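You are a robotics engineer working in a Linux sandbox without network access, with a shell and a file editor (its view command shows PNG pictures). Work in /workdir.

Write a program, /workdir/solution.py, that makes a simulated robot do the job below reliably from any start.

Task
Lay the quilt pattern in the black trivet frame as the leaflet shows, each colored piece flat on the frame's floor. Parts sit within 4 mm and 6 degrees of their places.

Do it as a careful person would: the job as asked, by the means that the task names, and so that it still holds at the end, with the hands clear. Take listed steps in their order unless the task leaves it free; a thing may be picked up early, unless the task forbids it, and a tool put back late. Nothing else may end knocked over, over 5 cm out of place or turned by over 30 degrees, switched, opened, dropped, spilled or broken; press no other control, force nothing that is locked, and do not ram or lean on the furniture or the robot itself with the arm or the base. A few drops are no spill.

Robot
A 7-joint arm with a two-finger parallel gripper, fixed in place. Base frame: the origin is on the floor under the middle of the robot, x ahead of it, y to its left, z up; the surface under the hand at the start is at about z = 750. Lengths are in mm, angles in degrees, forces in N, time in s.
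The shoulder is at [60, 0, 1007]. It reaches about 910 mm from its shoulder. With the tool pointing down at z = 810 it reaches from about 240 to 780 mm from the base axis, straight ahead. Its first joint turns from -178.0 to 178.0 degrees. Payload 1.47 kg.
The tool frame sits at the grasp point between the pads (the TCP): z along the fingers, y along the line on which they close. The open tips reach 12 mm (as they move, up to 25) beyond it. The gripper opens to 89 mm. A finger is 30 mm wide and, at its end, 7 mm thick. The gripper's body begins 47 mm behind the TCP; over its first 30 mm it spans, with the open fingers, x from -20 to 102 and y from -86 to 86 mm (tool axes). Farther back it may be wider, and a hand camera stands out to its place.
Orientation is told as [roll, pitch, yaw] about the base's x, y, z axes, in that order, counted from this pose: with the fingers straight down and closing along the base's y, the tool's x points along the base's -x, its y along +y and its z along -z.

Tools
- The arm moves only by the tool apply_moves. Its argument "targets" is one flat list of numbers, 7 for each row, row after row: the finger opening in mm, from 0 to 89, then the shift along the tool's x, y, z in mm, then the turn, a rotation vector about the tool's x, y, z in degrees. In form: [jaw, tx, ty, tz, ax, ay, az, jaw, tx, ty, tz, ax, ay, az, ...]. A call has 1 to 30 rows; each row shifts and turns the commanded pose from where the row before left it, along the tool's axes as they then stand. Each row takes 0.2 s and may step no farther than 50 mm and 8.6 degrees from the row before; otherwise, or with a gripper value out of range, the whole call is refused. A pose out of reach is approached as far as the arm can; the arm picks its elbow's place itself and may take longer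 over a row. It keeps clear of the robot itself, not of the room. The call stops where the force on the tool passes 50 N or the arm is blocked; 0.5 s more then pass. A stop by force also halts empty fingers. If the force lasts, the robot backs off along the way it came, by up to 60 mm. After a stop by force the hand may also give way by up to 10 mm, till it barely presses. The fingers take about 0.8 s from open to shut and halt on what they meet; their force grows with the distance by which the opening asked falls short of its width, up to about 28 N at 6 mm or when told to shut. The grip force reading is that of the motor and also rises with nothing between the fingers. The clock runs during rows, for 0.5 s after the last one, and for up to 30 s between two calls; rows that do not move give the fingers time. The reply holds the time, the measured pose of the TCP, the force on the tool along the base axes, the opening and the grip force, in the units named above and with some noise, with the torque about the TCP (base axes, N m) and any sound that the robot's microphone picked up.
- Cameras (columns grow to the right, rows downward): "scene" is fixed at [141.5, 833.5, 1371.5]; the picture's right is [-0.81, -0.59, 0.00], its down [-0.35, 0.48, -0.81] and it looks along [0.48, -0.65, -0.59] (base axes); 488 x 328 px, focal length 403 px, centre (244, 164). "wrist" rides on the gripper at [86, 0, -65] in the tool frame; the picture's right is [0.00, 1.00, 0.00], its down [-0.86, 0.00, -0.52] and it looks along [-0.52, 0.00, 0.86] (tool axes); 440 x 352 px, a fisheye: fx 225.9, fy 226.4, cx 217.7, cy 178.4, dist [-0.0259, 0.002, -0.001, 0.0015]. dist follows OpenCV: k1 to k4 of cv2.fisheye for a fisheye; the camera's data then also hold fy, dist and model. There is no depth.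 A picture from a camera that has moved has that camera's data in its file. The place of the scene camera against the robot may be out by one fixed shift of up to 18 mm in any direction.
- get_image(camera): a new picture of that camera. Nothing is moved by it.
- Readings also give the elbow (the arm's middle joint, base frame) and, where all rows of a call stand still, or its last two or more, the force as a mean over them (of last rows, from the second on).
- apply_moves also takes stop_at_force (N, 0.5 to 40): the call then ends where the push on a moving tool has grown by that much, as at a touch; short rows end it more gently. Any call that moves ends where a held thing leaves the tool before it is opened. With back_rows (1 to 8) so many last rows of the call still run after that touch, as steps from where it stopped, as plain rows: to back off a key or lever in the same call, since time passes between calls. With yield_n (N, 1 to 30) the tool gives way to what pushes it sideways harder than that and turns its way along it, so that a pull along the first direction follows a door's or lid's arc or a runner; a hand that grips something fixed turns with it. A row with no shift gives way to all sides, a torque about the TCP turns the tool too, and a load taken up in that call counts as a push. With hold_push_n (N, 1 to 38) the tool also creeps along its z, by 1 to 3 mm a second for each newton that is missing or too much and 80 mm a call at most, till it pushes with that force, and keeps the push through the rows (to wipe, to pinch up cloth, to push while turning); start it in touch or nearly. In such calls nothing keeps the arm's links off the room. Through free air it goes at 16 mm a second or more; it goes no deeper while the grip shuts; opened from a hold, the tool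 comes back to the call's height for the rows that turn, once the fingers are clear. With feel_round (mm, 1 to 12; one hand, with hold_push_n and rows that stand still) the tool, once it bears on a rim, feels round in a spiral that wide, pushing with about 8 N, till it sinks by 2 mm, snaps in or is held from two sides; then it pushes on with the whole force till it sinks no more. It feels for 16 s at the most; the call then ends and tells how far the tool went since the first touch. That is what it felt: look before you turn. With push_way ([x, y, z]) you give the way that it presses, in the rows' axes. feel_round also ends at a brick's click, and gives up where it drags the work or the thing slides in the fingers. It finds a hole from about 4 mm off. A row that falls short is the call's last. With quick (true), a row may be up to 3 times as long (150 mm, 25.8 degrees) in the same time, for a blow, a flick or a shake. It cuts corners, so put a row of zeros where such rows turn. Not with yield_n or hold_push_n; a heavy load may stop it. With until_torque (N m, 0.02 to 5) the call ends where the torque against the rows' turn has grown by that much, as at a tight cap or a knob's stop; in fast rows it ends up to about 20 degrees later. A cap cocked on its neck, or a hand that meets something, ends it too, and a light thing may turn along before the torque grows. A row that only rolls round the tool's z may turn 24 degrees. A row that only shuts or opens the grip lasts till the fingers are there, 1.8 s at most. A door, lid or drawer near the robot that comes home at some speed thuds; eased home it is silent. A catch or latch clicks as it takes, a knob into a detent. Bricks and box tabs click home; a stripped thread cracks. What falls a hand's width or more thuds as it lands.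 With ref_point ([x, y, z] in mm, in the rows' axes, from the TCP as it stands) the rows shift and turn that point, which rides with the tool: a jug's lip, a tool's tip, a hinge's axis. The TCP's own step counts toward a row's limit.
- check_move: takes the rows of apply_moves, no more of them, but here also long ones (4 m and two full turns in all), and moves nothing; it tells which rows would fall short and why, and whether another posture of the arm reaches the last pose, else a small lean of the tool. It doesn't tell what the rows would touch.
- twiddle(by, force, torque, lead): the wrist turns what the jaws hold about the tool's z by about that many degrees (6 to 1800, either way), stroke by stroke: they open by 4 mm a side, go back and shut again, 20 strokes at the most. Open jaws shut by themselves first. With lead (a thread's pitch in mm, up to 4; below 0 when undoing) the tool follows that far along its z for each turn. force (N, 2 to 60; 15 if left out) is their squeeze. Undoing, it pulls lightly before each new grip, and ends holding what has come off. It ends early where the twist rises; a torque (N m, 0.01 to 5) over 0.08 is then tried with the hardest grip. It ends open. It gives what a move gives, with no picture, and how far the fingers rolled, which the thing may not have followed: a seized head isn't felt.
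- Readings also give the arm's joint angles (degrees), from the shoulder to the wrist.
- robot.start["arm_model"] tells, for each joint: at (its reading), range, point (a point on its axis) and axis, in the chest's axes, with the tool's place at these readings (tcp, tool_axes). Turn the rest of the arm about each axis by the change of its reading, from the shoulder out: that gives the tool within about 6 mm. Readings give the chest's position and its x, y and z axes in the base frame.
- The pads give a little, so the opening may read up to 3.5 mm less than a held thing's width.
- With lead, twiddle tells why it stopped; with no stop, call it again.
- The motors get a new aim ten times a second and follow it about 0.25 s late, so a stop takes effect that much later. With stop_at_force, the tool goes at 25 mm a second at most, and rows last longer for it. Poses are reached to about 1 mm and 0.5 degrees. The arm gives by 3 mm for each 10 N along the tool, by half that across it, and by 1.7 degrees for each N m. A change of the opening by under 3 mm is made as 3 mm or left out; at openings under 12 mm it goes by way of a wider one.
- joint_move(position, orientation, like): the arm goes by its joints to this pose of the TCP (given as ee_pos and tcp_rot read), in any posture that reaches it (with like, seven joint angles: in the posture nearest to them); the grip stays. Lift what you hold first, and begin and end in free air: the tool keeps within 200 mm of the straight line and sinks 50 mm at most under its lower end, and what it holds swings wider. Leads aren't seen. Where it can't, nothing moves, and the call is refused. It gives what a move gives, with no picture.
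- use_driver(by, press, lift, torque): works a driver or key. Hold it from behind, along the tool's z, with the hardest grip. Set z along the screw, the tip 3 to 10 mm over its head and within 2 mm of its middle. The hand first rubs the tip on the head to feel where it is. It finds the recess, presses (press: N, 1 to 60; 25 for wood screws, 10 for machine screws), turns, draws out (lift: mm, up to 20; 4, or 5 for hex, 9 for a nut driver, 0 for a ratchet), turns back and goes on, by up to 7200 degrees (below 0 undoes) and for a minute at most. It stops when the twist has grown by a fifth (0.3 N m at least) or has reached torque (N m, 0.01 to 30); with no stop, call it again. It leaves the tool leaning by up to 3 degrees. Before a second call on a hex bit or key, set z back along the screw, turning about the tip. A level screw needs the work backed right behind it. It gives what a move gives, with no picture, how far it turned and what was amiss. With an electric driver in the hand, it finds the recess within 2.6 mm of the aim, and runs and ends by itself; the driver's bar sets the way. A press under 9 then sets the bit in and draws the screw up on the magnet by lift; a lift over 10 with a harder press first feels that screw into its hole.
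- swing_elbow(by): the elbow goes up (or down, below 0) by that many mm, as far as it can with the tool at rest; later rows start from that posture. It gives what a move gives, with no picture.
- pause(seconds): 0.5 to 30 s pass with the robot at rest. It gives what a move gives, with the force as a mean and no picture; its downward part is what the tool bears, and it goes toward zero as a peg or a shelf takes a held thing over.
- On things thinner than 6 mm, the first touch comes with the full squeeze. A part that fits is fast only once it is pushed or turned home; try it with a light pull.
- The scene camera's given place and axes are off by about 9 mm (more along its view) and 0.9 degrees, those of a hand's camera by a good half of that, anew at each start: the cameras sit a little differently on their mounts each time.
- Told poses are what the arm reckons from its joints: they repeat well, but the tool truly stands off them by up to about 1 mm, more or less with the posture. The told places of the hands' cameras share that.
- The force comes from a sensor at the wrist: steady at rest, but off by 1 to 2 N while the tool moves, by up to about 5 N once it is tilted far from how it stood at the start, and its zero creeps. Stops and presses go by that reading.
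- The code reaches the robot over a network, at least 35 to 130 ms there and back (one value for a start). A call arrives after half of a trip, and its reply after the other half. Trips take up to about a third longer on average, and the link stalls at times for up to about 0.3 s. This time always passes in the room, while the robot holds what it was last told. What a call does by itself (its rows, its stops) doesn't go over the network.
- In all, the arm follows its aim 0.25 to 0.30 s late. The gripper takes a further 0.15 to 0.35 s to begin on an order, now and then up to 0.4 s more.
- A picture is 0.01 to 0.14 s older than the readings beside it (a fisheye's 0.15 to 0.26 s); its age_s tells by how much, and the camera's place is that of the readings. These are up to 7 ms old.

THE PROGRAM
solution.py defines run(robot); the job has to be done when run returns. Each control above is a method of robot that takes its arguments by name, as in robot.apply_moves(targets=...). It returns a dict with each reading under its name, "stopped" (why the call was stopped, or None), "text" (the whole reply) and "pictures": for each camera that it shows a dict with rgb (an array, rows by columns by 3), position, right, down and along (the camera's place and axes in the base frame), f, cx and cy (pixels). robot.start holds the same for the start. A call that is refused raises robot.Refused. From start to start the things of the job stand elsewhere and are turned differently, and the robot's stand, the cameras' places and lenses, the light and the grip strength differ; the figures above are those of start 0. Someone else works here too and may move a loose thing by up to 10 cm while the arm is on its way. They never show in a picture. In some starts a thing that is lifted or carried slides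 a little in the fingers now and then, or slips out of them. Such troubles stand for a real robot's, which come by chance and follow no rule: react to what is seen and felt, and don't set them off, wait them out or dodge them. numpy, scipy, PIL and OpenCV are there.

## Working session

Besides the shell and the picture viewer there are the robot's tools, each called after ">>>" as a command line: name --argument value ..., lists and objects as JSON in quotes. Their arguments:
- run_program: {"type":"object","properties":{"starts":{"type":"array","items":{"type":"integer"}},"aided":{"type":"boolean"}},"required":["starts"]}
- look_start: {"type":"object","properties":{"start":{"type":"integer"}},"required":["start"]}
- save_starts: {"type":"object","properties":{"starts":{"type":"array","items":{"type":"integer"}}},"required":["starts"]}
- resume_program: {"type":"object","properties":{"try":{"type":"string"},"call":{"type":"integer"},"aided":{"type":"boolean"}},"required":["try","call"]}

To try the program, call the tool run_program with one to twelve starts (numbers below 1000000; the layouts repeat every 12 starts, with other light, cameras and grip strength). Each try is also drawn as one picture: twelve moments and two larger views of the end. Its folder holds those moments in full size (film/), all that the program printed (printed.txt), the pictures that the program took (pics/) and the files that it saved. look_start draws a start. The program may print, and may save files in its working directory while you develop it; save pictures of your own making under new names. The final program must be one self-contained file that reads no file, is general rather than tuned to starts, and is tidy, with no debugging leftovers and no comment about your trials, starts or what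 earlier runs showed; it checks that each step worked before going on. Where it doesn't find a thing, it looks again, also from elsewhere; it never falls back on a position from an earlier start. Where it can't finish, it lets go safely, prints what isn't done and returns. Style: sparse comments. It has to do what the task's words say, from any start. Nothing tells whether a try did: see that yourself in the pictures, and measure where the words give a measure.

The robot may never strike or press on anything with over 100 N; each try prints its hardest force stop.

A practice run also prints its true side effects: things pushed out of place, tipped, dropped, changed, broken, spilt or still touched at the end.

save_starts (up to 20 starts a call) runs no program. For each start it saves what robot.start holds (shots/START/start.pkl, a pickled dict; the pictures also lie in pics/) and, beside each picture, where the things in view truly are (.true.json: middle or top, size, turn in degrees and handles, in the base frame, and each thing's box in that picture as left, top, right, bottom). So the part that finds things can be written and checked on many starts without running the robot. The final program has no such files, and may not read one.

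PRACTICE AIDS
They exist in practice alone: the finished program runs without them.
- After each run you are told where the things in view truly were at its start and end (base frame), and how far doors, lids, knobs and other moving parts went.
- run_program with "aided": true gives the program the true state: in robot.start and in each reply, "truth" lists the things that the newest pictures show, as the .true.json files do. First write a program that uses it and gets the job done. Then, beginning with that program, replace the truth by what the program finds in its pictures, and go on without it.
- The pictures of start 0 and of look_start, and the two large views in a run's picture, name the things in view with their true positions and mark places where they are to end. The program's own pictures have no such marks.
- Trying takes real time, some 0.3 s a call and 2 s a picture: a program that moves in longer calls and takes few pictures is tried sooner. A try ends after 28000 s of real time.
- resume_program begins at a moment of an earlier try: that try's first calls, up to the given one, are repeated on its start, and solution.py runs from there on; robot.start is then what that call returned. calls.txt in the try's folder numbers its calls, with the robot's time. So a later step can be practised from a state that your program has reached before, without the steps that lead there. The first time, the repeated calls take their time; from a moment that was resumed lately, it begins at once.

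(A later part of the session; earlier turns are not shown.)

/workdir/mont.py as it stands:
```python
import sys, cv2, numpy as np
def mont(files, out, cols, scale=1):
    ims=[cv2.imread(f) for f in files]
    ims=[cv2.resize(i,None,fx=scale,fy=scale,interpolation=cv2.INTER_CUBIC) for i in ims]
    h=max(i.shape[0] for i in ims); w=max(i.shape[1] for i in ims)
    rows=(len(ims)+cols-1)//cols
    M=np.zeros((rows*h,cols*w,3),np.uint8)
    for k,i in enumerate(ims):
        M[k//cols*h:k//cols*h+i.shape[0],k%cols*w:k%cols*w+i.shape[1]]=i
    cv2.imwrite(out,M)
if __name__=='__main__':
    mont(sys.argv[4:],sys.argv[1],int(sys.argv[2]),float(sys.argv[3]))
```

>>> run_program --starts '[0]'

```text
start 0: the program ran to its end; ended at 19 s after 22 calls; force stops 0; side effects: none; picture: runs/003_start0/film.png
truly, at the start (base frame, mm): trivet frame middle [571.0, 110.0, 756.0], turned -90.0 degrees; square inlay block middle [683.0, -289.0, 763.0], turned 66.0 degrees; short inlay log middle [526.0, 257.0, 764.0], turned 84.0 degrees; long inlay log middle [573.0, -75.0, 764.0], turned -90.0 degrees; short inlay log middle [525.0, 467.0, 764.0], turned 143.0 degrees; long inlay log middle [670.0, 438.0, 764.0], turned -5.0 degrees; short inlay log middle [483.0, -250.0, 764.0], turned 103.0 degrees; long inlay log middle [601.0, 311.0, 764.0], turned -90.0 degrees; short inlay log middle [652.0, 245.0, 763.0], turned 82.0 degrees; long inlay log middle [704.0, -207.0, 764.0], turned 81.0 degrees; short inlay log middle [746.0, 379.0, 756.0], turned -103.0 degrees; long inlay log middle [684.0, 504.0, 764.0], turned -137.0 degrees; short inlay log middle [699.0, 335.0, 764.0], turned -90.0 degrees; long inlay log middle [632.0, -49.0, 764.0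], turned 74.0 degrees; short inlay log middle [552.0, 343.0, 764.0], turned -90.0 degrees; long inlay log middle [565.0, -257.0, 764.0], turned -79.0 degrees
truly, at the end (base frame, mm): trivet frame middle [571.0, 110.0, 756.0], turned -90.0 degrees; square inlay block middle [683.0, -289.0, 763.0], turned 66.0 degrees; short inlay log middle [526.0, 257.0, 764.0], turned 84.0 degrees; long inlay log middle [573.0, -75.0, 764.0], turned -90.0 degrees; short inlay log middle [525.0, 467.0, 764.0], turned 143.0 degrees; long inlay log middle [670.0, 438.0, 764.0], turned -5.0 degrees; short inlay log middle [483.0, -250.0, 764.0], turned 103.0 degrees; long inlay log middle [601.0, 311.0, 764.0], turned -90.0 degrees; short inlay log middle [652.0, 245.0, 763.0], turned 82.0 degrees; long inlay log middle [704.0, -207.0, 764.0], turned 81.0 degrees; short inlay log middle [746.0, 379.0, 756.0], turned -103.0 degrees; long inlay log middle [684.0, 504.0, 764.0], turned -137.0 degrees; short inlay log middle [699.0, 335.0, 764.0], turned -90.0 degrees; long inlay log middle [632.0, -49.0, 764.0], turned 74.0 degrees; short inlay log middle [552.0, 343.0, 764.0], turned -90.0 degrees; long inlay log middle [565.0, -257.0, 764.0], turned -79.0 degrees
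the tool's z of: [20.0, -330.0]
chest position: [-0.1, -0.0, 1007.1]
chest axes: [[1.0, 0.0, 0.0], [0.0, 1.0, 0.0001], [0.0, -0.0001, 1.0]] []
[796.47818473 190.         929.30834875] clock: 13.1
ee_pos: [789.2, 184.2, 928.7]
tcp_rot: [-0.1, -29.9, 0.3]
contact_force: [0.5, 0.1, -0.4]
moment: [0.0, 0.04, 0.0]
gripper_width: 88.8
grip_force: 0.1
joint angles: [-121.6, -82.6, 83.7, 72.9, 92.8, 69.3, 163.6]
elbow: [256.0, 219.9, 1051.2]
joints allow a turn about the tool's z of: [10.0, -340.0]
chest position: [-0.1, 0.2, 1007.1]
chest axes: [[1.0, 0.0001, 0.0], [-0.0001, 1.0, 0.0], [0.0, 0.0, 1.0]] []
[766.47818473 190.         877.10834875] clock: 14.2
ee_pos: [759.8, 183.0, 876.6]
tcp_rot: [0.0, -30.1, 0.2]
contact_force: [0.2, 0.0, 0.1]
moment: [-0.01, 0.03, 0.01]
gripper_width: 88.8
grip_force: 0.0
joint angles: [-113.8, -85.7, 87.4, 84.6, 96.2, 64.5, 159.1]
elbow: [226.0, 245.9, 1030.9]
joints allow a turn about the tool's z of: [10.0, -340.0]
chest position: [-0.1, 0.1, 1007.1]
chest axes: [[1.0, 0.0, 0.0], [0.0, 1.0, 0.0], [0.0, 0.0, 1.0]] []
[766.47818473  60.         877.10834875] clock: 15.5
ee_pos: [760.3, 54.1, 876.3]
tcp_rot: [0.1, -29.9, 0.3]
contact_force: [0.8, 0.3, -0.4]
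moment: [-0.02, 0.08, 0.0]
gripper_width: 88.8
grip_force: 0.0
joint angles: [-121.3, -82.3, 89.3, 91.7, 99.9, 65.9, 142.9]
elbow: [256.0, 221.1, 1047.0]
joints allow a turn about the tool's z of: [30.0, -330.0]
chest position: [-0.1, 0.2, 1007.1]
chest axes: [[1.0, 0.0, 0.0], [0.0, 1.0, -0.0001], [0.0, 0.0001, 1.0]] []
[766.47818473 -70.         877.10834875] clock: 17.5
ee_pos: [760.2, -74.5, 876.6]
tcp_rot: [-0.1, -29.9, 0.2]
contact_force: [0.2, -0.1, -0.2]
moment: [0.01, 0.02, 0.02]
gripper_width: 88.8
grip_force: 0.1
joint angles: [-133.9, -81.1, 89.6, 91.3, 103.3, 69.6, 130.5]
elbow: [298.0, 172.0, 1053.1]
joints allow a turn about the tool's z of: [40.0, -320.0]
chest position: [-0.1, 0.1, 1007.1]
chest axes: [[1.0, 0.0, 0.0], [0.0, 1.0, 0.0], [0.0, 0.0, 1.0]] []
[ 779.52818473 -100.          869.60834875] clock: 19.1
ee_pos: [773.3, -106.0, 869.9]
tcp_rot: [-0.1, -30.0, 0.2]
contact_force: [0.5, 0.0, -0.4]
moment: [0.0, 0.04, 0.01]
gripper_width: 88.8
grip_force: 0.2
joint angles: [-139.9, -81.3, 91.0, 86.4, 103.9, 69.4, 129.4]
elbow: [314.9, 145.9, 1049.9]
joints allow a turn about the tool's z of: [40.0, -320.0]
chest position: [-0.1, 0.1, 1007.1]
chest axes: [[1.0, 0.0, 0.0], [0.0, 1.0, 0.0], [0.0, 0.0, 1.0]] []
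dict_keys(['stopped', 'text', 'taken', 'pictures'])
```

```bash
cd /workdir; ls runs/003_start0 runs/003_start0/pics; cat runs/003_start0/calls.txt | cut -c1-200; grep -A2 clock runs/003_start0/printed.txt; python3 mont.py v/a.png 3 1.4 $(ls runs/003_start0/pics/*wrist.png | tail -n 11)
```

```text
runs/003_start0:
calls.txt
film
film.png
pics
printed.txt
solution.py

runs/003_start0/pics:
000_scene.json
000_scene.png
000_wrist.json
000_wrist.png
002_wrist.json
002_wrist.png
004_wrist.json
004_wrist.png
007_wrist.json
007_wrist.png
009_wrist.json
009_wrist.png
011_wrist.json
011_wrist.png
014_wrist.json
014_wrist.png
016_wrist.json
016_wrist.png
018_wrist.json
018_wrist.png
020_wrist.json
020_wrist.png
023_wrist.json
023_wrist.png
025_wrist.json
025_wrist.png
1 2.4 s apply_moves
2 2.5 s get_image
3 4.9 s apply_moves
4 5.0 s get_image
5 6.3 s apply_moves
6 6.4 s get_image
7 8.4 s apply_moves
8 8.4 s get_image
9 10.4 s apply_moves
10 10.5 s get_image
11 11.7 s apply_moves
12 11.8 s get_image
13 13.1 s apply_moves
14 13.2 s get_image
15 14.2 s apply_moves
16 14.3 s get_image
17 15.5 s apply_moves
18 15.5 s get_image
19 17.5 s apply_moves
20 17.6 s get_image
21 19.1 s apply_moves
22 19.2 s get_image
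[ 710.77818473   60.         1001.70834875] clock: 2.4
ee_pos: [711.2, 59.8, 1002.5]
tcp_rot: [0.0, -29.6, -0.2]
--
[ 841.47818473  190.         1007.60834875] clock: 4.9
ee_pos: [834.1, 183.4, 1007.2]
tcp_rot: [0.0, -29.9, 0.2]
--
[ 841.47818473   60.         1007.60834875] clock: 6.3
ee_pos: [834.6, 53.5, 1007.8]
tcp_rot: [0.0, -29.9, 0.2]
--
[ 841.47818473  -70.         1007.60834875] clock: 8.4
ee_pos: [835.0, -74.0, 1006.6]
tcp_rot: [0.0, -29.9, 0.2]
--
[796.47818473 -70.         929.30834875] clock: 10.4
ee_pos: [790.5, -76.1, 929.2]
tcp_rot: [-0.1, -29.9, 0.3]
--
[796.47818473  60.         929.30834875] clock: 11.7
ee_pos: [790.2, 52.2, 929.4]
tcp_rot: [-0.2, -30.0, 0.1]
--
[796.47818473 190.         929.30834875] clock: 13.1
ee_pos: [789.2, 184.2, 928.7]
tcp_rot: [-0.1, -29.9, 0.3]
--
[766.47818473 190.         877.10834875] clock: 14.2
ee_pos: [759.8, 183.0, 876.6]
tcp_rot: [0.0, -30.1, 0.2]
--
[766.47818473  60.         877.10834875] clock: 15.5
ee_pos: [760.3, 54.1, 876.3]
tcp_rot: [0.1, -29.9, 0.3]
--
[766.47818473 -70.         877.10834875] clock: 17.5
ee_pos: [760.2, -74.5, 876.6]
tcp_rot: [-0.1, -29.9, 0.2]
--
[ 779.52818473 -100.          869.60834875] clock: 19.1
ee_pos: [773.3, -106.0, 869.9]
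tcp_rot: [-0.1, -30.0, 0.2]
```

View /workdir/v/a.png

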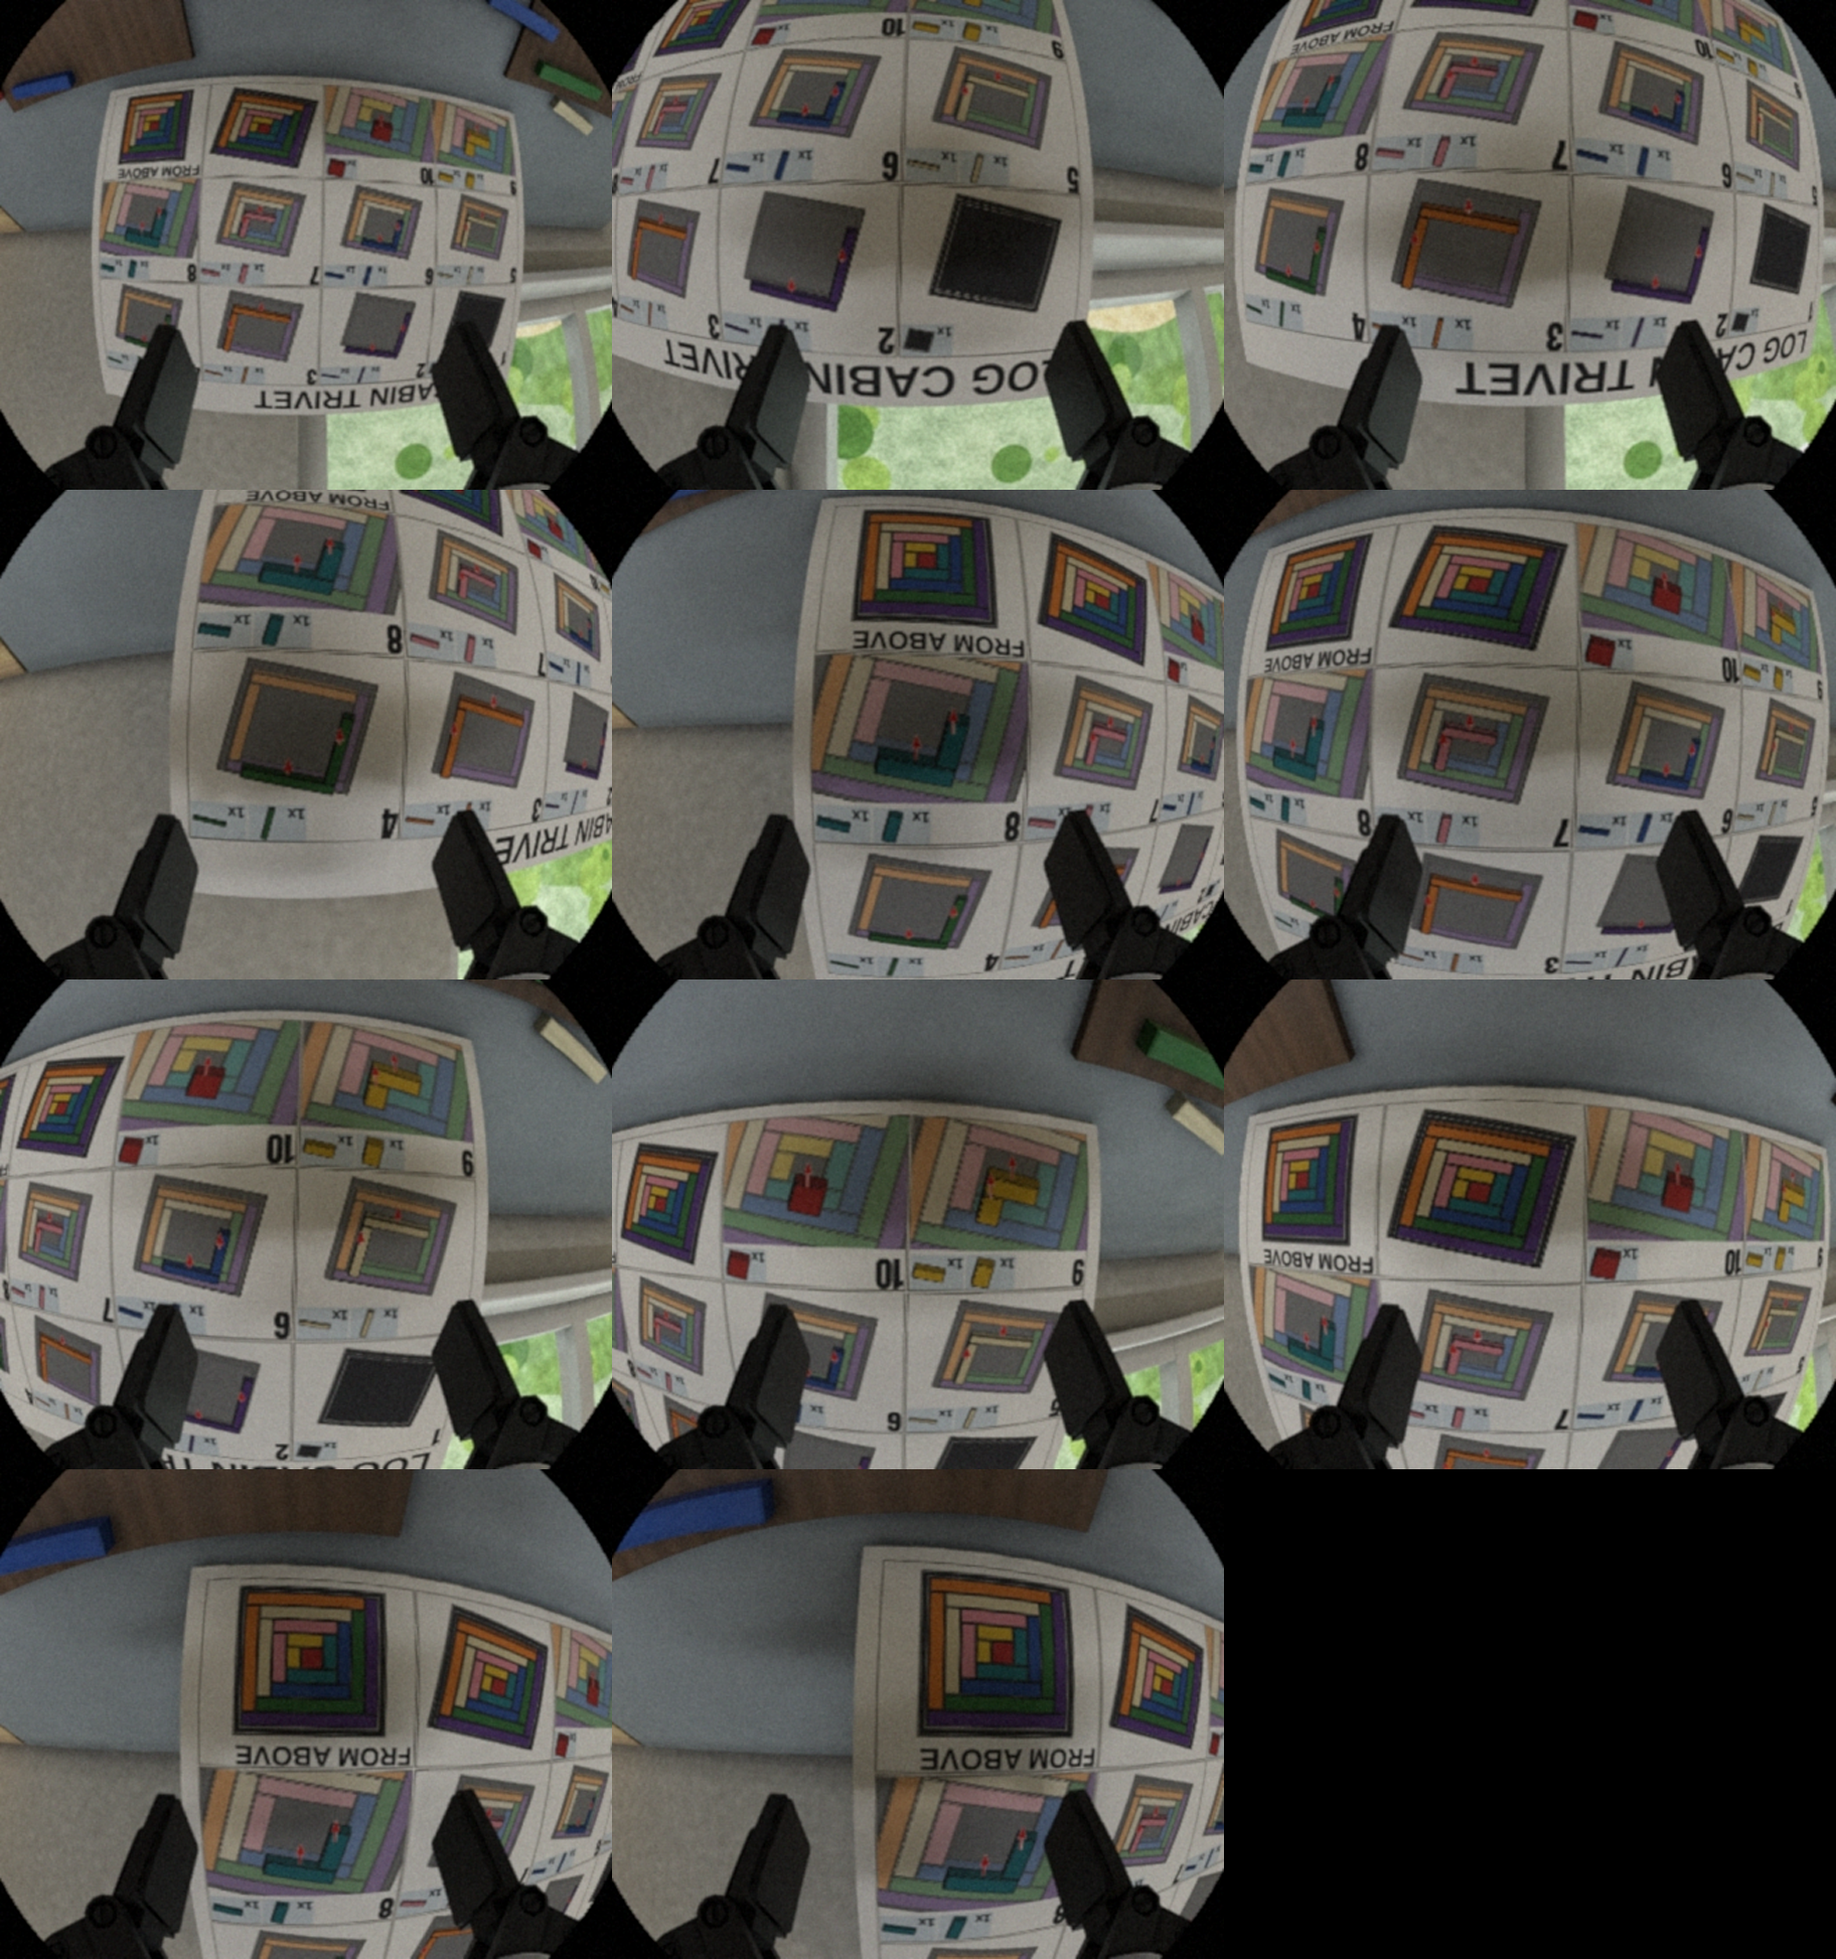

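```bash
cd /workdir; python3 - <<'E'
import cv2,numpy as np
a=cv2.imread('runs/003_start0/pics/025_wrist.png')[60:220,205:350]
a=cv2.rotate(a,cv2.ROTATE_180); a=cv2.resize(a,None,fx=6,fy=6,interpolation=cv2.INTER_CUBIC)
b=cv2.imread('runs/003_start0/pics/004_wrist.png')[130:290,70:215]
b=cv2.rotate(b,cv2.ROTATE_180); b=cv2.resize(b,None,fx=6,fy=6,interpolation=cv2.INTER_CUBIC)
cv2.imwrite('v/a.png',np.clip(np.hstack([a,b])*1.6,0,255).astype(np.uint8))
E
```

```text
(no output)
```

View /workdir/v/a.png

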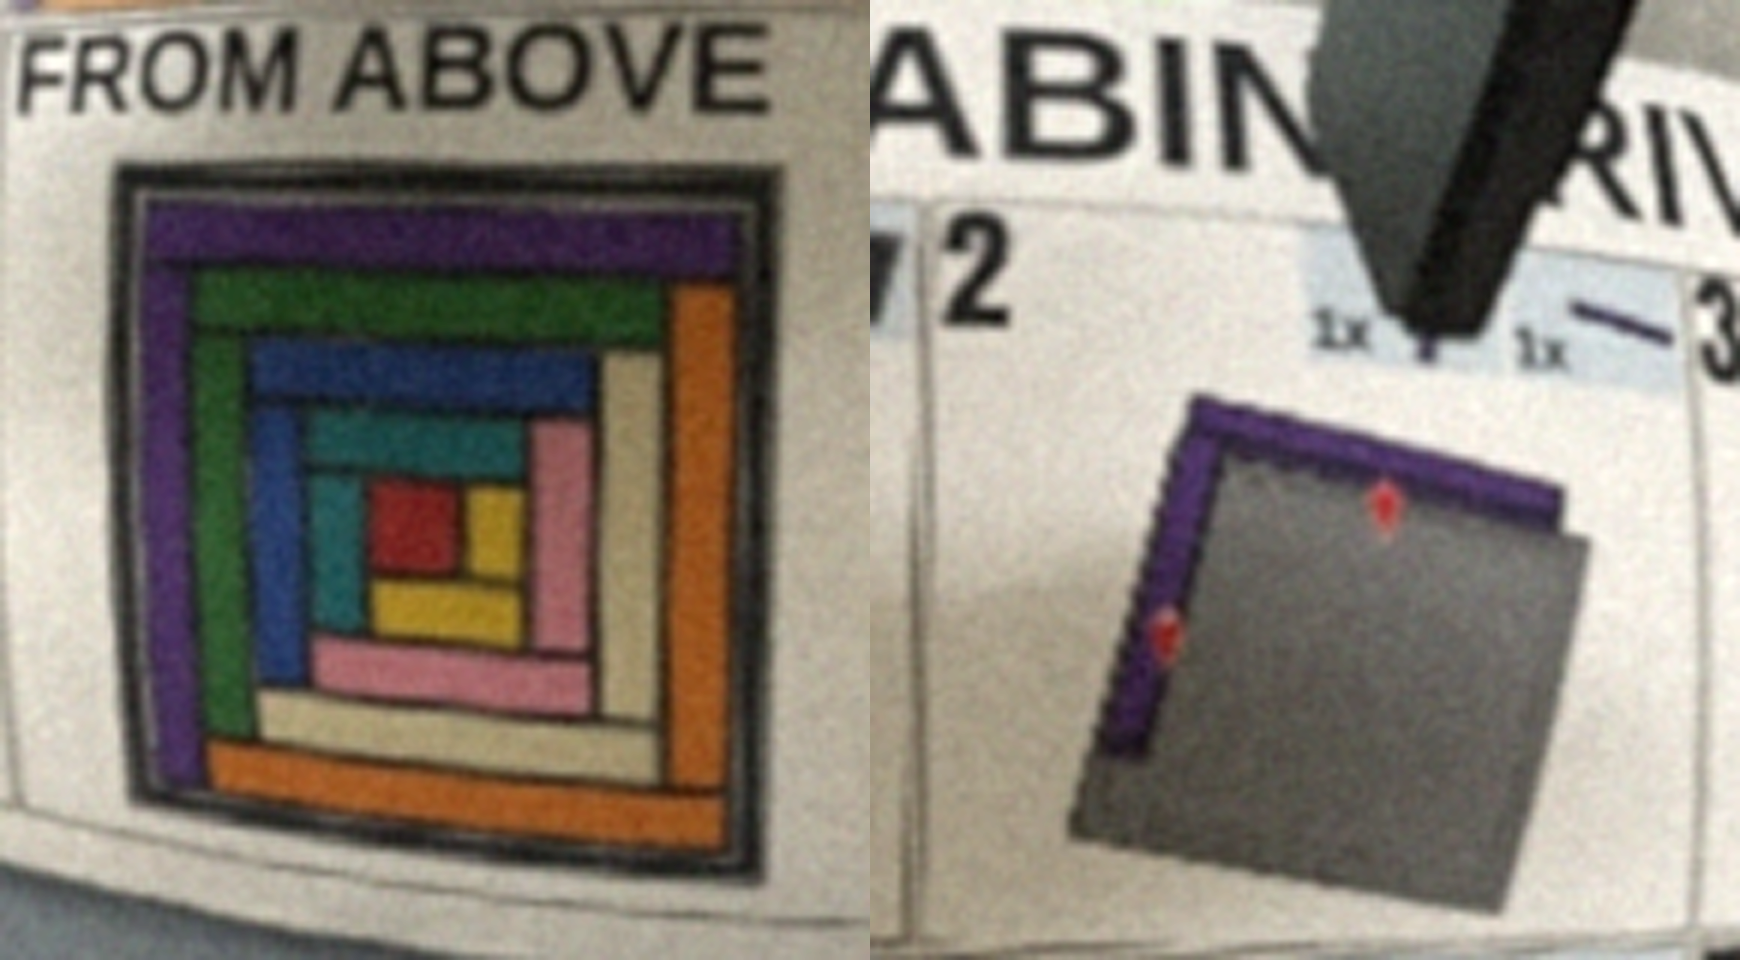

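```bash
cd /workdir; cat > kin.py <<'E'
import numpy as np, pickle
from scipy.spatial.transform import Rotation as Rot
def zero_model(m):
    P=np.array(m['point']);A=np.array(m['axis']);A/=np.linalg.norm(A,axis=1)[:,None];t=np.array(m['tcp']);T=np.array(m['tool_axes']).T
    for i in range(7):
        R=Rot.from_rotvec(-A[i]*m['at'][i],degrees=True).as_matrix()
        P[i+1:]=(P[i+1:]-P[i])@R.T+P[i];A[i+1:]=A[i+1:]@R.T;t=R@(t-P[i])+P[i];T=R@T
    return P,A,t,T
if __name__=='__main__':
    np.set_printoptions(precision=2,suppress=True,linewidth=200)
    for s in [0,1,5,9]:
        d=pickle.load(open(f'shots/{s}/start.pkl','rb'));m=d['arm_model']
        P,A,t,T=zero_model(m);print(s,P.ravel(),A.ravel(),t,T.ravel())
    for s in range(12):
        d=pickle.load(open(f'shots/{s}/start.pkl','rb'));m=d['arm_model'];w=d['pictures']['wrist'];c=d['pictures']['scene']
        R=Rot.from_euler('xyz',d['tcp_rot'],degrees=True).as_matrix()@np.diag([-1,1,-1])
        print(s,m['point'][0],R.T@(w['position']-np.array(d['ee_pos'])),R.T@w['along'],w['f'],w['fy'],w['cx'],w['cy'],w['dist'],w['rgb'].shape,'|',c['position'],c['f'],c['rgb'].shape)
E
python3 kin.py; python3 - <<'E'
import cv2,numpy as np
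ims=[]
for s,(x,y) in [(1,(370,170)),(4,(335,60)),(5,(160,50)),(6,(300,80)),(9,(420,70)),(10,(170,70))]:
    a=cv2.imread(f'/workdir/shots/{s}/pics/000_scene.png');a=cv2.copyMakeBorder(a,100,100,100,100,0)
    ims.append(cv2.resize(a[y+20:y+200,x+20:x+180],None,fx=3.5,fy=3.5,interpolation=cv2.INTER_CUBIC))
cv2.imwrite('/workdir/v/a.png',np.vstack([np.hstack(ims[:3]),np.hstack(ims[3:])]))
E
```

```text
0 [ 60.     0.     0.    60.     0.     0.    59.99  -0.04 293.02 112.49  -0.04 293.04  34.99  -0.03 635.56  34.99  -0.03 635.56 -40.99  -0.01 732.53] [ 0.  0.  1. -0.  1.  0. -0.  0.  1. -0.  1. -0. -0.  0.  1. -0.  1. -0. -0. -0.  1.] [-40.97  -0.01 882.33] [-1.  0. -0. -0. -1. -0. -0. -0.  1.]
1 [ 60.     0.     0.    60.     0.     0.    60.02   0.01 293.01 112.44  -0.02 293.03  34.87  -0.01 635.58  34.87  -0.01 635.58 -41.08  -0.02 732.58] [ 0.  0.  1. -0.  1.  0. -0. -0.  1. -0.  1.  0. -0. -0.  1.  0.  1.  0. -0. -0.  1.] [-41.03  -0.05 882.38] [-1.  0. -0. -0. -1. -0. -0. -0.  1.]
5 [ 60.     0.     0.    60.     0.     0.    59.97   0.01 293.02 112.49   0.01 293.01  35.04   0.01 635.51  35.04   0.01 635.51 -40.97  -0.01 732.47] [ 0.  0.  1. -0.  1.  0. -0.  0.  1.  0.  1. -0.  0.  0.  1. -0.  1. -0.  0.  0.  1.] [-40.92  -0.06 882.27] [-1.  0.  0. -0. -1.  0.  0.  0.  1.]
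9 [ 60.     0.     0.    60.     0.     0.    59.96  -0.02 292.95 112.45   0.04 293.01  34.95  -0.08 635.51  34.95  -0.08 635.51 -41.08  -0.06 732.46] [ 0.  0.  1. -0.  1.  0. -0. -0.  1. -0.  1. -0. -0. -0.  1. -0.  1.  0.  0. -0.  1.] [-41.15  -0.08 882.26] [-1.  0.  0. -0. -1. -0.  0. -0.  1.]
0 [60.0, 0.0, 0.0] [ 86.6    0.55 -64.4 ] [-0.52 -0.    0.86] 225.9 226.4 217.7 178.4 [-0.03  0.   -0.    0.  ] (352, 440, 3) | [ 141.5  833.5 1371.5] 403.4 (328, 488, 3)
1 [60.0, 0.0, 0.0] [ 86.1  -0.2 -64.3] [-0.52 -0.    0.86] 225.9 226.4 217.7 178.4 [-0.03  0.   -0.    0.  ] (352, 440, 3) | [ 311.4  761.2 1513.2] 399.9 (328, 488, 3)
2 [60.0, 0.0, 0.0] [ 86.8  -0.5 -64.2] [-0.52  0.    0.86] 225.9 226.4 217.7 178.4 [-0.03  0.   -0.    0.  ] (352, 440, 3) | [ 249.9  769.  1370. ] 372.6 (328, 488, 3)
3 [60.0, 0.0, 0.0] [ 86.01  -0.1  -64.45] [-0.52  0.    0.86] 225.9 226.4 217.7 178.4 [-0.03  0.   -0.    0.  ] (352, 440, 3) | [ 298.2  786.2 1532.9] 390.0 (328, 488, 3)
4 [60.0, 0.0, 0.0] [ 86.7  -0.4 -64.7] [-0.52  0.    0.86] 225.9 226.4 217.7 178.4 [-0.03  0.   -0.    0.  ] (352, 440, 3) | [ -60.7 1029.7 1512.9] 450.6 (328, 488, 3)
5 [60.0, 0.0, 0.0] [ 86.4    0.35 -64.5 ] [-0.52 -0.    0.86] 225.9 226.4 217.7 178.4 [-0.03  0.   -0.    0.  ] (352, 440, 3) | [ 285.4 -552.4 1549.2] 356.8 (328, 488, 3)
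6 [60.0, 0.0, 0.0] [ 86.4  -0.4 -64.4] [-0.52  0.    0.86] 225.9 226.4 217.7 178.4 [-0.03  0.   -0.    0.  ] (352, 440, 3) | [ -31.1  900.5 1785.8] 450.6 (328, 488, 3)
7 [60.0, 0.0, 0.0] [ 86.8    0.06 -64.3 ] [-0.52  0.    0.86] 225.9 226.4 217.7 178.4 [-0.03  0.   -0.    0.  ] (352, 440, 3) | [ 254.7  587.9 1697.3] 412.0 (328, 488, 3)
8 [60.0, 0.0, 0.0] [ 86.2   -0.25 -64.3 ] [-0.52 -0.    0.86] 225.9 226.4 217.7 178.4 [-0.03  0.   -0.    0.  ] (352, 440, 3) | [  76.3  695.5 1889.3] 450.6 (328, 488, 3)
9 [60.0, 0.0, 0.0] [ 85.99   0.4  -64.65] [-0.52 -0.    0.86] 225.9 226.4 217.7 178.4 [-0.03  0.   -0.    0.  ] (352, 440, 3) | [ 159.4  531.2 1665.9] 450.6 (328, 488, 3)
10 [60.0, 0.0, 0.0] [ 86.09   0.56 -64.25] [-0.52 -0.    0.86] 225.9 226.4 217.7 178.4 [-0.03  0.   -0.    0.  ] (352, 440, 3) | [ 144.9 -767.4 1777.1] 450.6 (328, 488, 3)
11 [60.0, 0.0, 0.0] [ 86.5  -0.5 -64.4] [-0.52 -0.    0.86] 225.9 226.4 217.7 178.4 [-0.03  0.   -0.    0.  ] (352, 440, 3) | [ 133.6 -837.8 1627.9] 450.6 (328, 488, 3)
```

View /workdir/v/a.png

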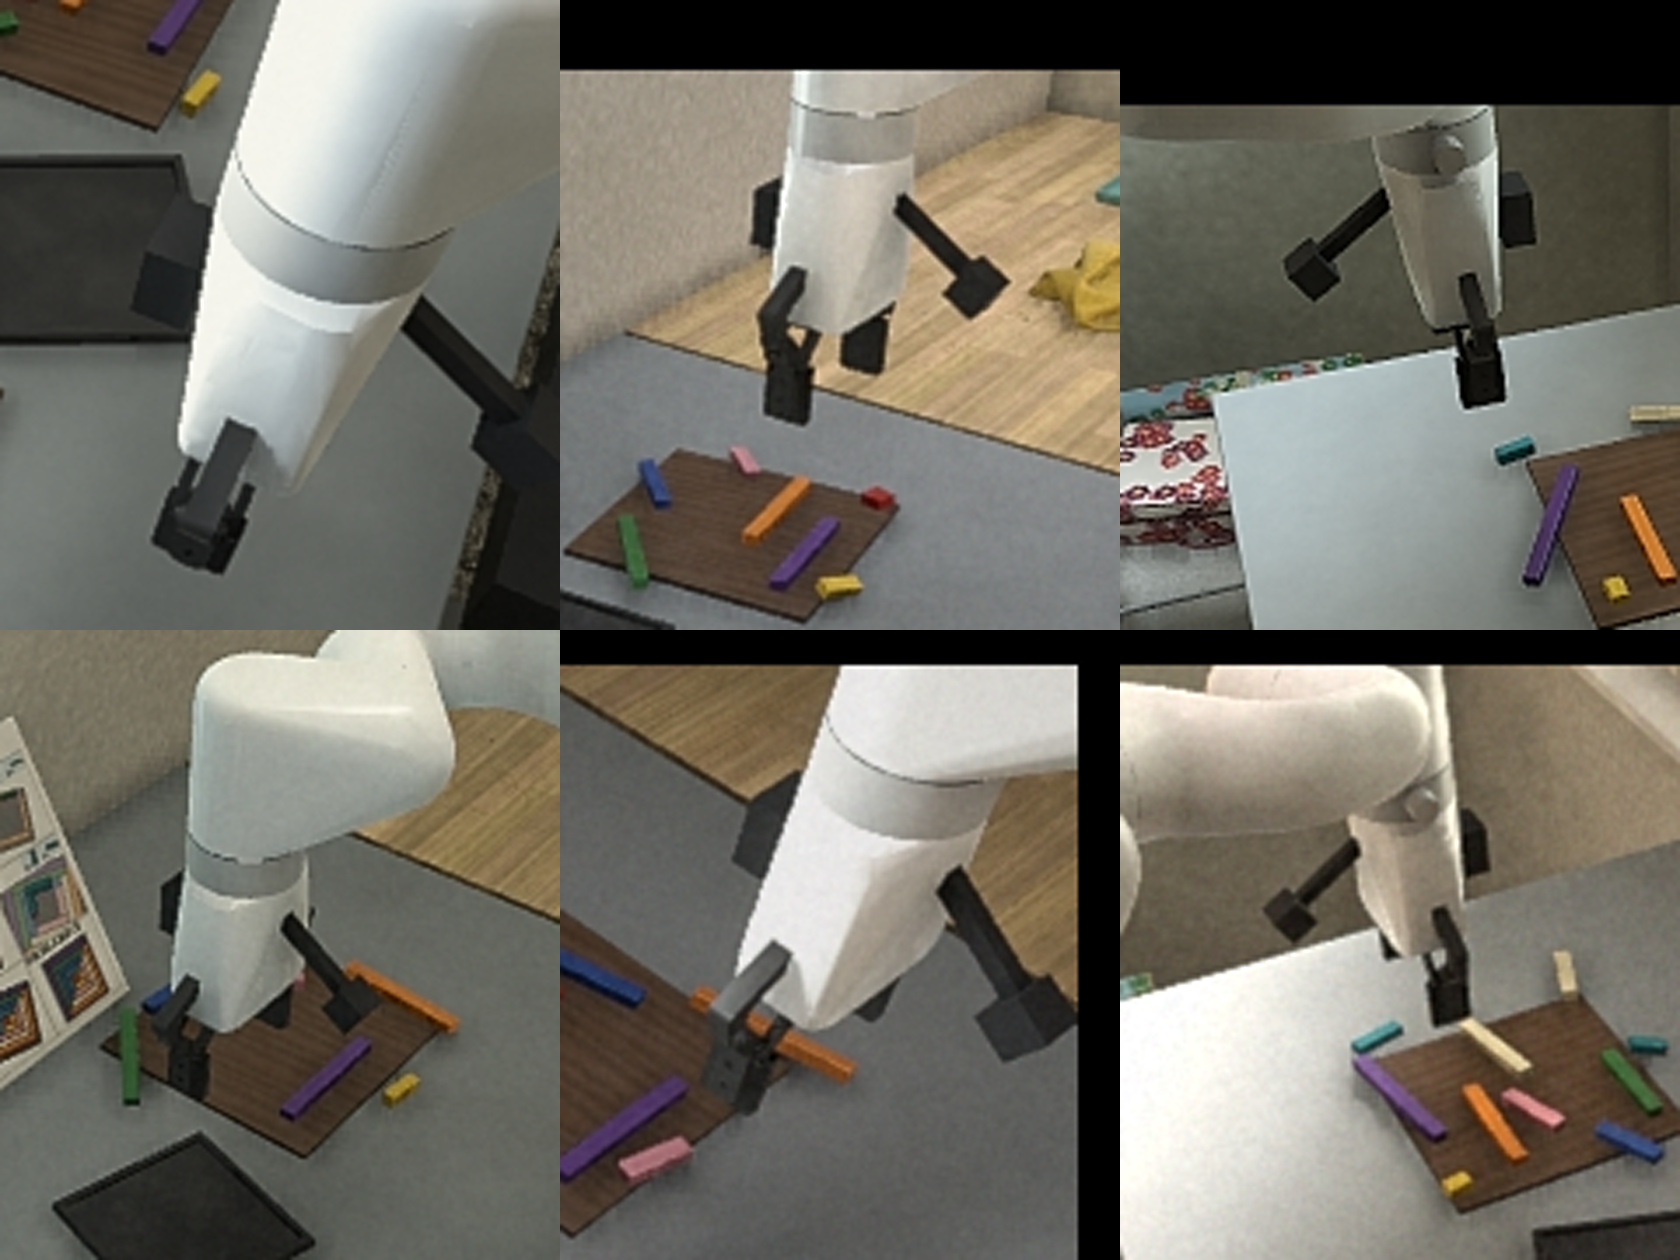

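```bash
cd /workdir; cat > lib1.py <<'E'
import numpy as np, pickle
from scipy.spatial.transform import Rotation as Rot
R0=np.diag([-1.,1.,-1.])
SH=np.array([60.,0,1007])
def rot_of(rpy): return Rot.from_euler('xyz',rpy,degrees=True).as_matrix()@R0
def rz(a): return Rot.from_euler('z',a,degrees=True).as_matrix()
def rv(v): return Rot.from_rotvec(v,degrees=True).as_matrix()
def az(p): return np.degrees(np.arctan2(p[1],p[0]-60))
def split(p,R):
    L=rz(-az(p))@R
    z=L[:,2]; ax=np.cross([0,0,-1],z); s=np.linalg.norm(ax)
    lean=ax/s*np.degrees(np.arctan2(s,-z[2])) if s>1e-9 else np.zeros(3)
    Y=rv(-lean)@L@R0
    return lean,np.degrees(np.arctan2(Y[1,0],Y[0,0]))%360
def join(p,lean,psi): return rz(az(p))@rv(lean)@rz(psi)@R0
class Arm:
    def __init__(s,robot):
        s.r=robot; s.log=[]; s.note(robot.start,'start'); s.sync(); s.jaw=89
    def note(s,r,tag):
        s.last=r; s.log.append((tag,dict(r))); return r
    def sync(s):
        s.p=np.array(s.last['ee_pos'],float); s.R=rot_of(s.last['tcp_rot'])
    def go(s,p,R=None,jaw=None,step=40,rest=2,tag='go',**kw):
        p=np.array(p,float); R=s.R if R is None else R
        if jaw is not None: s.jaw=jaw
        l0,y0=split(s.p,s.R); l1,y1=split(p,R)
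        n=int(max(1,np.ceil(np.linalg.norm(p-s.p)/step),np.ceil((abs(y1-y0+az(p)-az(s.p))+np.linalg.norm(l1-l0))/7)))
        rows=[];pk,Rk=s.p,s.R
        for k in range(1,n+1):
            t=k/n;q=s.p+(p-s.p)*t;Q=join(q,l0+(l1-l0)*t,y0+(y1-y0)*t)
            rows.append([s.jaw,*(Rk.T@(q-pk)),*Rot.from_matrix(Rk.T@Q).as_rotvec(degrees=True)]);pk,Rk=q,Q
        rows+=[[s.jaw,0,0,0,0,0,0]]*rest
        for i in range(0,len(rows),30):
            s.note(s.r.apply_moves(targets=[float(x) for r in rows[i:i+30] for x in r],**kw),tag)
            if s.last['stopped']: break
        s.p=p;s.R=R
        r=s.last
        print(tag,np.round(p,1),'err',np.round(np.array(r['ee_pos'])-p,2),np.round(Rot.from_matrix(rot_of(r['tcp_rot'])@R.T).as_rotvec(degrees=True),2),'F',r['contact_force'],'w',r['gripper_width'],r['grip_force'],'q',r['joint angles'],'t',r['clock'],r['stopped'] or '')
        if s.last['stopped']: s.sync()
        return s.last
    def pic(s,cam='wrist',tag='pic'):
        r=s.r.get_image(camera=cam); s.log.append((tag,dict(r))); return r['pictures'][cam]
    def home(s,p,psi):
        p=np.array(p,float);R=join(p,np.zeros(3),psi)
        rpy=Rot.from_matrix(R@R0).as_euler('xyz',degrees=True)
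        s.note(s.r.joint_move(position=list(map(float,p)),orientation=list(map(float,rpy)),like=[float(az(p)),0,0,110,0,70,float(180-psi)]),'home')
        print(s.last['text']); s.sync()
    def save(s): pickle.dump(s.log,open('log.pkl','wb'))
E
cat lib1.py > solution.py; cat >> solution.py <<'E'
def run(robot):
    a=Arm(robot)
    a.home([450,-50,950],90)
    Y=lambda y: rz(y)@R0
    for y in [-250,-50,150,350]:
        a.go([560,y,950],Y(90)); a.pic()
    a.pic('scene')
    for yaw,z in [(90,830),(180,830),(270,830),(330,860),(30,860)]:
        a.go([571,110,z],Y(yaw)); a.pic()
    for l in [(25,0,0),(-25,0,0),(0,-25,0),(0,20,0)]:
        a.go([571,110,870],rv(l)@Y(90)); a.pic()
    a.go([571,110,830],Y(90))
    for d in [(0.3,0,0),(0.6,0,0),(0.9,0,0),(0.6,0,0),(0.3,0,0),(0,0,0),(0,0.3,0),(0,0.6,0),(0,0,0),(0,0,0.3),(0,0,0.6),(0,0,0)]:
        a.go(np.array([571,110,830])+d,Y(90),tag='fine')
    for i in range(3):
        r=a.note(robot.pause(seconds=0.5),'pause'); print(r['ee_pos'],r['tcp_rot'],r['contact_force'])
    a.pic();a.pic()
    for x,y,jaw in [(571,110,0),(571+81,110,0),(420,110,0),(420,110,16),(420,110,24),(420,110,32),(420,110,50),(420,110,70),(420,110,89)]:
        a.go([a.p[0],a.p[1],800]); a.go([x,y,800],Y(90),jaw=jaw,rest=5)
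        r=a.go([x,y,755],step=2,rest=0,stop_at_force=3,tag='touch')
        r=a.note(robot.pause(seconds=0.5),'pause'); print('   ',r['ee_pos'],r['tcp_rot'],r['contact_force'])
        if jaw in(0,16): a.pic()
    print(r['text'])
    a.go([a.p[0],a.p[1],850])
    a.save()
E
```

```text
(no output)
```

>>> run_program --starts '[0]'

```text
start 0: the program ran to its end; ended at 138 s after 88 calls; force stops 0; side effects: none; picture: runs/004_start0/film.png
truly, at the start (base frame, mm): trivet frame middle [571.0, 110.0, 756.0], turned -90.0 degrees; square inlay block middle [683.0, -289.0, 763.0], turned 66.0 degrees; short inlay log middle [526.0, 257.0, 764.0], turned 84.0 degrees; long inlay log middle [573.0, -75.0, 764.0], turned -90.0 degrees; short inlay log middle [525.0, 467.0, 764.0], turned 143.0 degrees; long inlay log middle [670.0, 438.0, 764.0], turned -5.0 degrees; short inlay log middle [483.0, -250.0, 764.0], turned 103.0 degrees; long inlay log middle [601.0, 311.0, 764.0], turned -90.0 degrees; short inlay log middle [652.0, 245.0, 763.0], turned 82.0 degrees; long inlay log middle [704.0, -207.0, 764.0], turned 81.0 degrees; short inlay log middle [746.0, 379.0, 756.0], turned -103.0 degrees; long inlay log middle [684.0, 504.0, 764.0], turned -137.0 degrees; short inlay log middle [699.0, 335.0, 764.0], turned -90.0 degrees; long inlay log middle [632.0, -49.0, 764.0], turned 74.0 degrees; short inlay log middle [552.0, 343.0, 764.0], turned -90.0 degrees; long inlay log middle [565.0, -257.0, 764.0], turned -79.0 degrees
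truly, at the end (base frame, mm): trivet frame middle [571.0, 110.0, 756.0], turned -90.0 degrees; square inlay block middle [683.0, -289.0, 763.0], turned 66.0 degrees; short inlay log middle [526.0, 257.0, 764.0], turned 84.0 degrees; long inlay log middle [573.0, -75.0, 764.0], turned -90.0 degrees; short inlay log middle [525.0, 467.0, 764.0], turned 143.0 degrees; long inlay log middle [670.0, 438.0, 764.0], turned -5.0 degrees; long inlay log middle [601.0, 311.0, 764.0], turned -90.0 degrees; short inlay log middle [652.0, 245.0, 763.0], turned 82.0 degrees; long inlay log middle [704.0, -207.0, 764.0], turned 81.0 degrees; short inlay log middle [746.0, 379.0, 756.0], turned -103.0 degrees; long inlay log middle [684.0, 504.0, 764.0], turned -137.0 degrees; short inlay log middle [699.0, 335.0, 764.0], turned -90.0 degrees; long inlay log middle [632.0, -49.0, 764.0], turned 74.0 degrees; short inlay log middle [552.0, 343.0, 764.0], turned -90.0 degrees; long inlay log middle [540.0, 527.0, 759.0], turned -10.0 degrees; first log board middle [601.0, 380.0, 754.0], turned -90.0 degrees
 0.0, 90.4] [-0.1, -0.3, 0.6]
go [419.6 109.7 800. ] err [-0.4  0.  -0.1] [ 0.  -0.1  0. ] F [0.1, -0.2, 0.1] w 31.9 0.2 q [-0.8, 0.5, 17.8, 148.4, -0.6, 30.7, 107.1] t 112.4 
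go [420. 110. 800.] err [-0.8 -0.3 -0.2] [-0.  -0.4 -0.1] F [0.1, -0.3, -0.1] w 49.9 0.0 q [-0.8, 0.5, 17.8, 148.4, -0.6, 30.7, 107.6] t 114.2 
touch [420. 110. 755.] err [-0.4 -0.3 18. ] [-0.  -0.4 -0.1] F [0.1, -0.2, 0.9] w 49.9 0.0 q [-0.6, 5.6, 17.0, 148.8, -4.1, 25.6, 110.1] t 117.8 stopped in row 15: the force on the tool changed by as much as was asked; the commanded pose now lies on the row's line, as far along as the tool got
    [419.5, 109.6, 773.0] [-0.4, 0.0, 89.9] [0.0, -0.3, 1.0]
go [419.6 109.7 800. ] err [ 0.2  0.5 -0.2] [-0.1  0.1 -0. ] F [-0.3, -0.2, 0.2] w 49.9 0.0 q [-0.6, 0.7, 17.7, 148.2, -0.7, 30.9, 107.7] t 120.1 
go [420. 110. 800.] err [-0.1  0.2 -0.2] [ 0.1  0.5 -0.1] F [-0.5, -0.3, 0.2] w 70.0 0.2 q [-0.7, 1.1, 17.6, 147.6, -0.3, 31.8, 107.2] t 121.8 
touch [420. 110. 755.] err [ 0.1  0.2 13.8] [ 0.   0.4 -0.1] F [-1.0, 0.1, 1.7] w 70.0 0.1 q [-0.3, 6.8, 16.6, 148.1, -4.1, 25.9, 110.0] t 126.0 stopped in row 18: the force on the tool changed by as much as was asked; the commanded pose now lies on the row's line, as far along as the tool got
    [420.3, 110.1, 768.8] [0.4, 0.0, 89.9] [-0.7, -0.2, 1.3]
go [420.1 110.2 800. ] err [-0.2  1.1  0. ] [ 0.1 -0.   0. ] F [-0.4, -0.3, 0.0] w 70.0 0.1 q [-0.5, 1.1, 17.5, 147.6, -0.3, 31.8, 107.3] t 128.3 
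go [420. 110. 800.] err [ 0.4  0.4 -0.2] [-0.  -0.2 -0.1] F [-0.1, -0.3, 0.0] w 88.8 0.0 q [-0.5, 0.8, 17.5, 148.1, -0.7, 31.0, 107.7] t 130.1 
touch [420. 110. 755.] err [0.  0.3 7.3] [-0.  -0.2 -0.1] F [-0.4, -0.1, 0.5] w 88.8 0.0 q [0.1, 7.8, 16.2, 148.6, -5.6, 23.8, 111.3] t 134.8 stopped in row 21: the force on the tool changed by as much as was asked; the commanded pose now lies on the row's line, as far along as the tool got
    [420.0, 110.3, 762.4] [-0.2, 0.0, 89.9] [-0.6, -0.1, 0.4]
clock: 135.9
ee_pos: [420.0, 110.3, 762.4]
tcp_rot: [-0.2, 0.0, 89.9]
contact_force: [-0.6, -0.1, 0.4]
mean force: [-0.38, -0.16, 0.48]
moment: [0.03, -0.07, 0.0]
gripper_width: 88.8
grip_force: 0.0
joint angles: [0.1, 7.8, 16.1, 148.6, -5.6, 23.8, 111.3]
elbow: [150.0, 15.0, 1290.1]
chest position: [-0.1, 0.1, 1007.1]
chest axes: [[1.0, 0.0, 0.0], [0.0, 1.0, 0.0], [0.0, 0.0, 1.0]]
go [420.  110.3 850. ] err [ 0.2  0.2 -0.1] [-0.  -0.1 -0. ] F [-0.4, -0.4, -0.2] w 88.8 0.0 q [0.1, -7.3, 17.2, 146.0, 3.1, 40.8, 104.8] t 137.5
```

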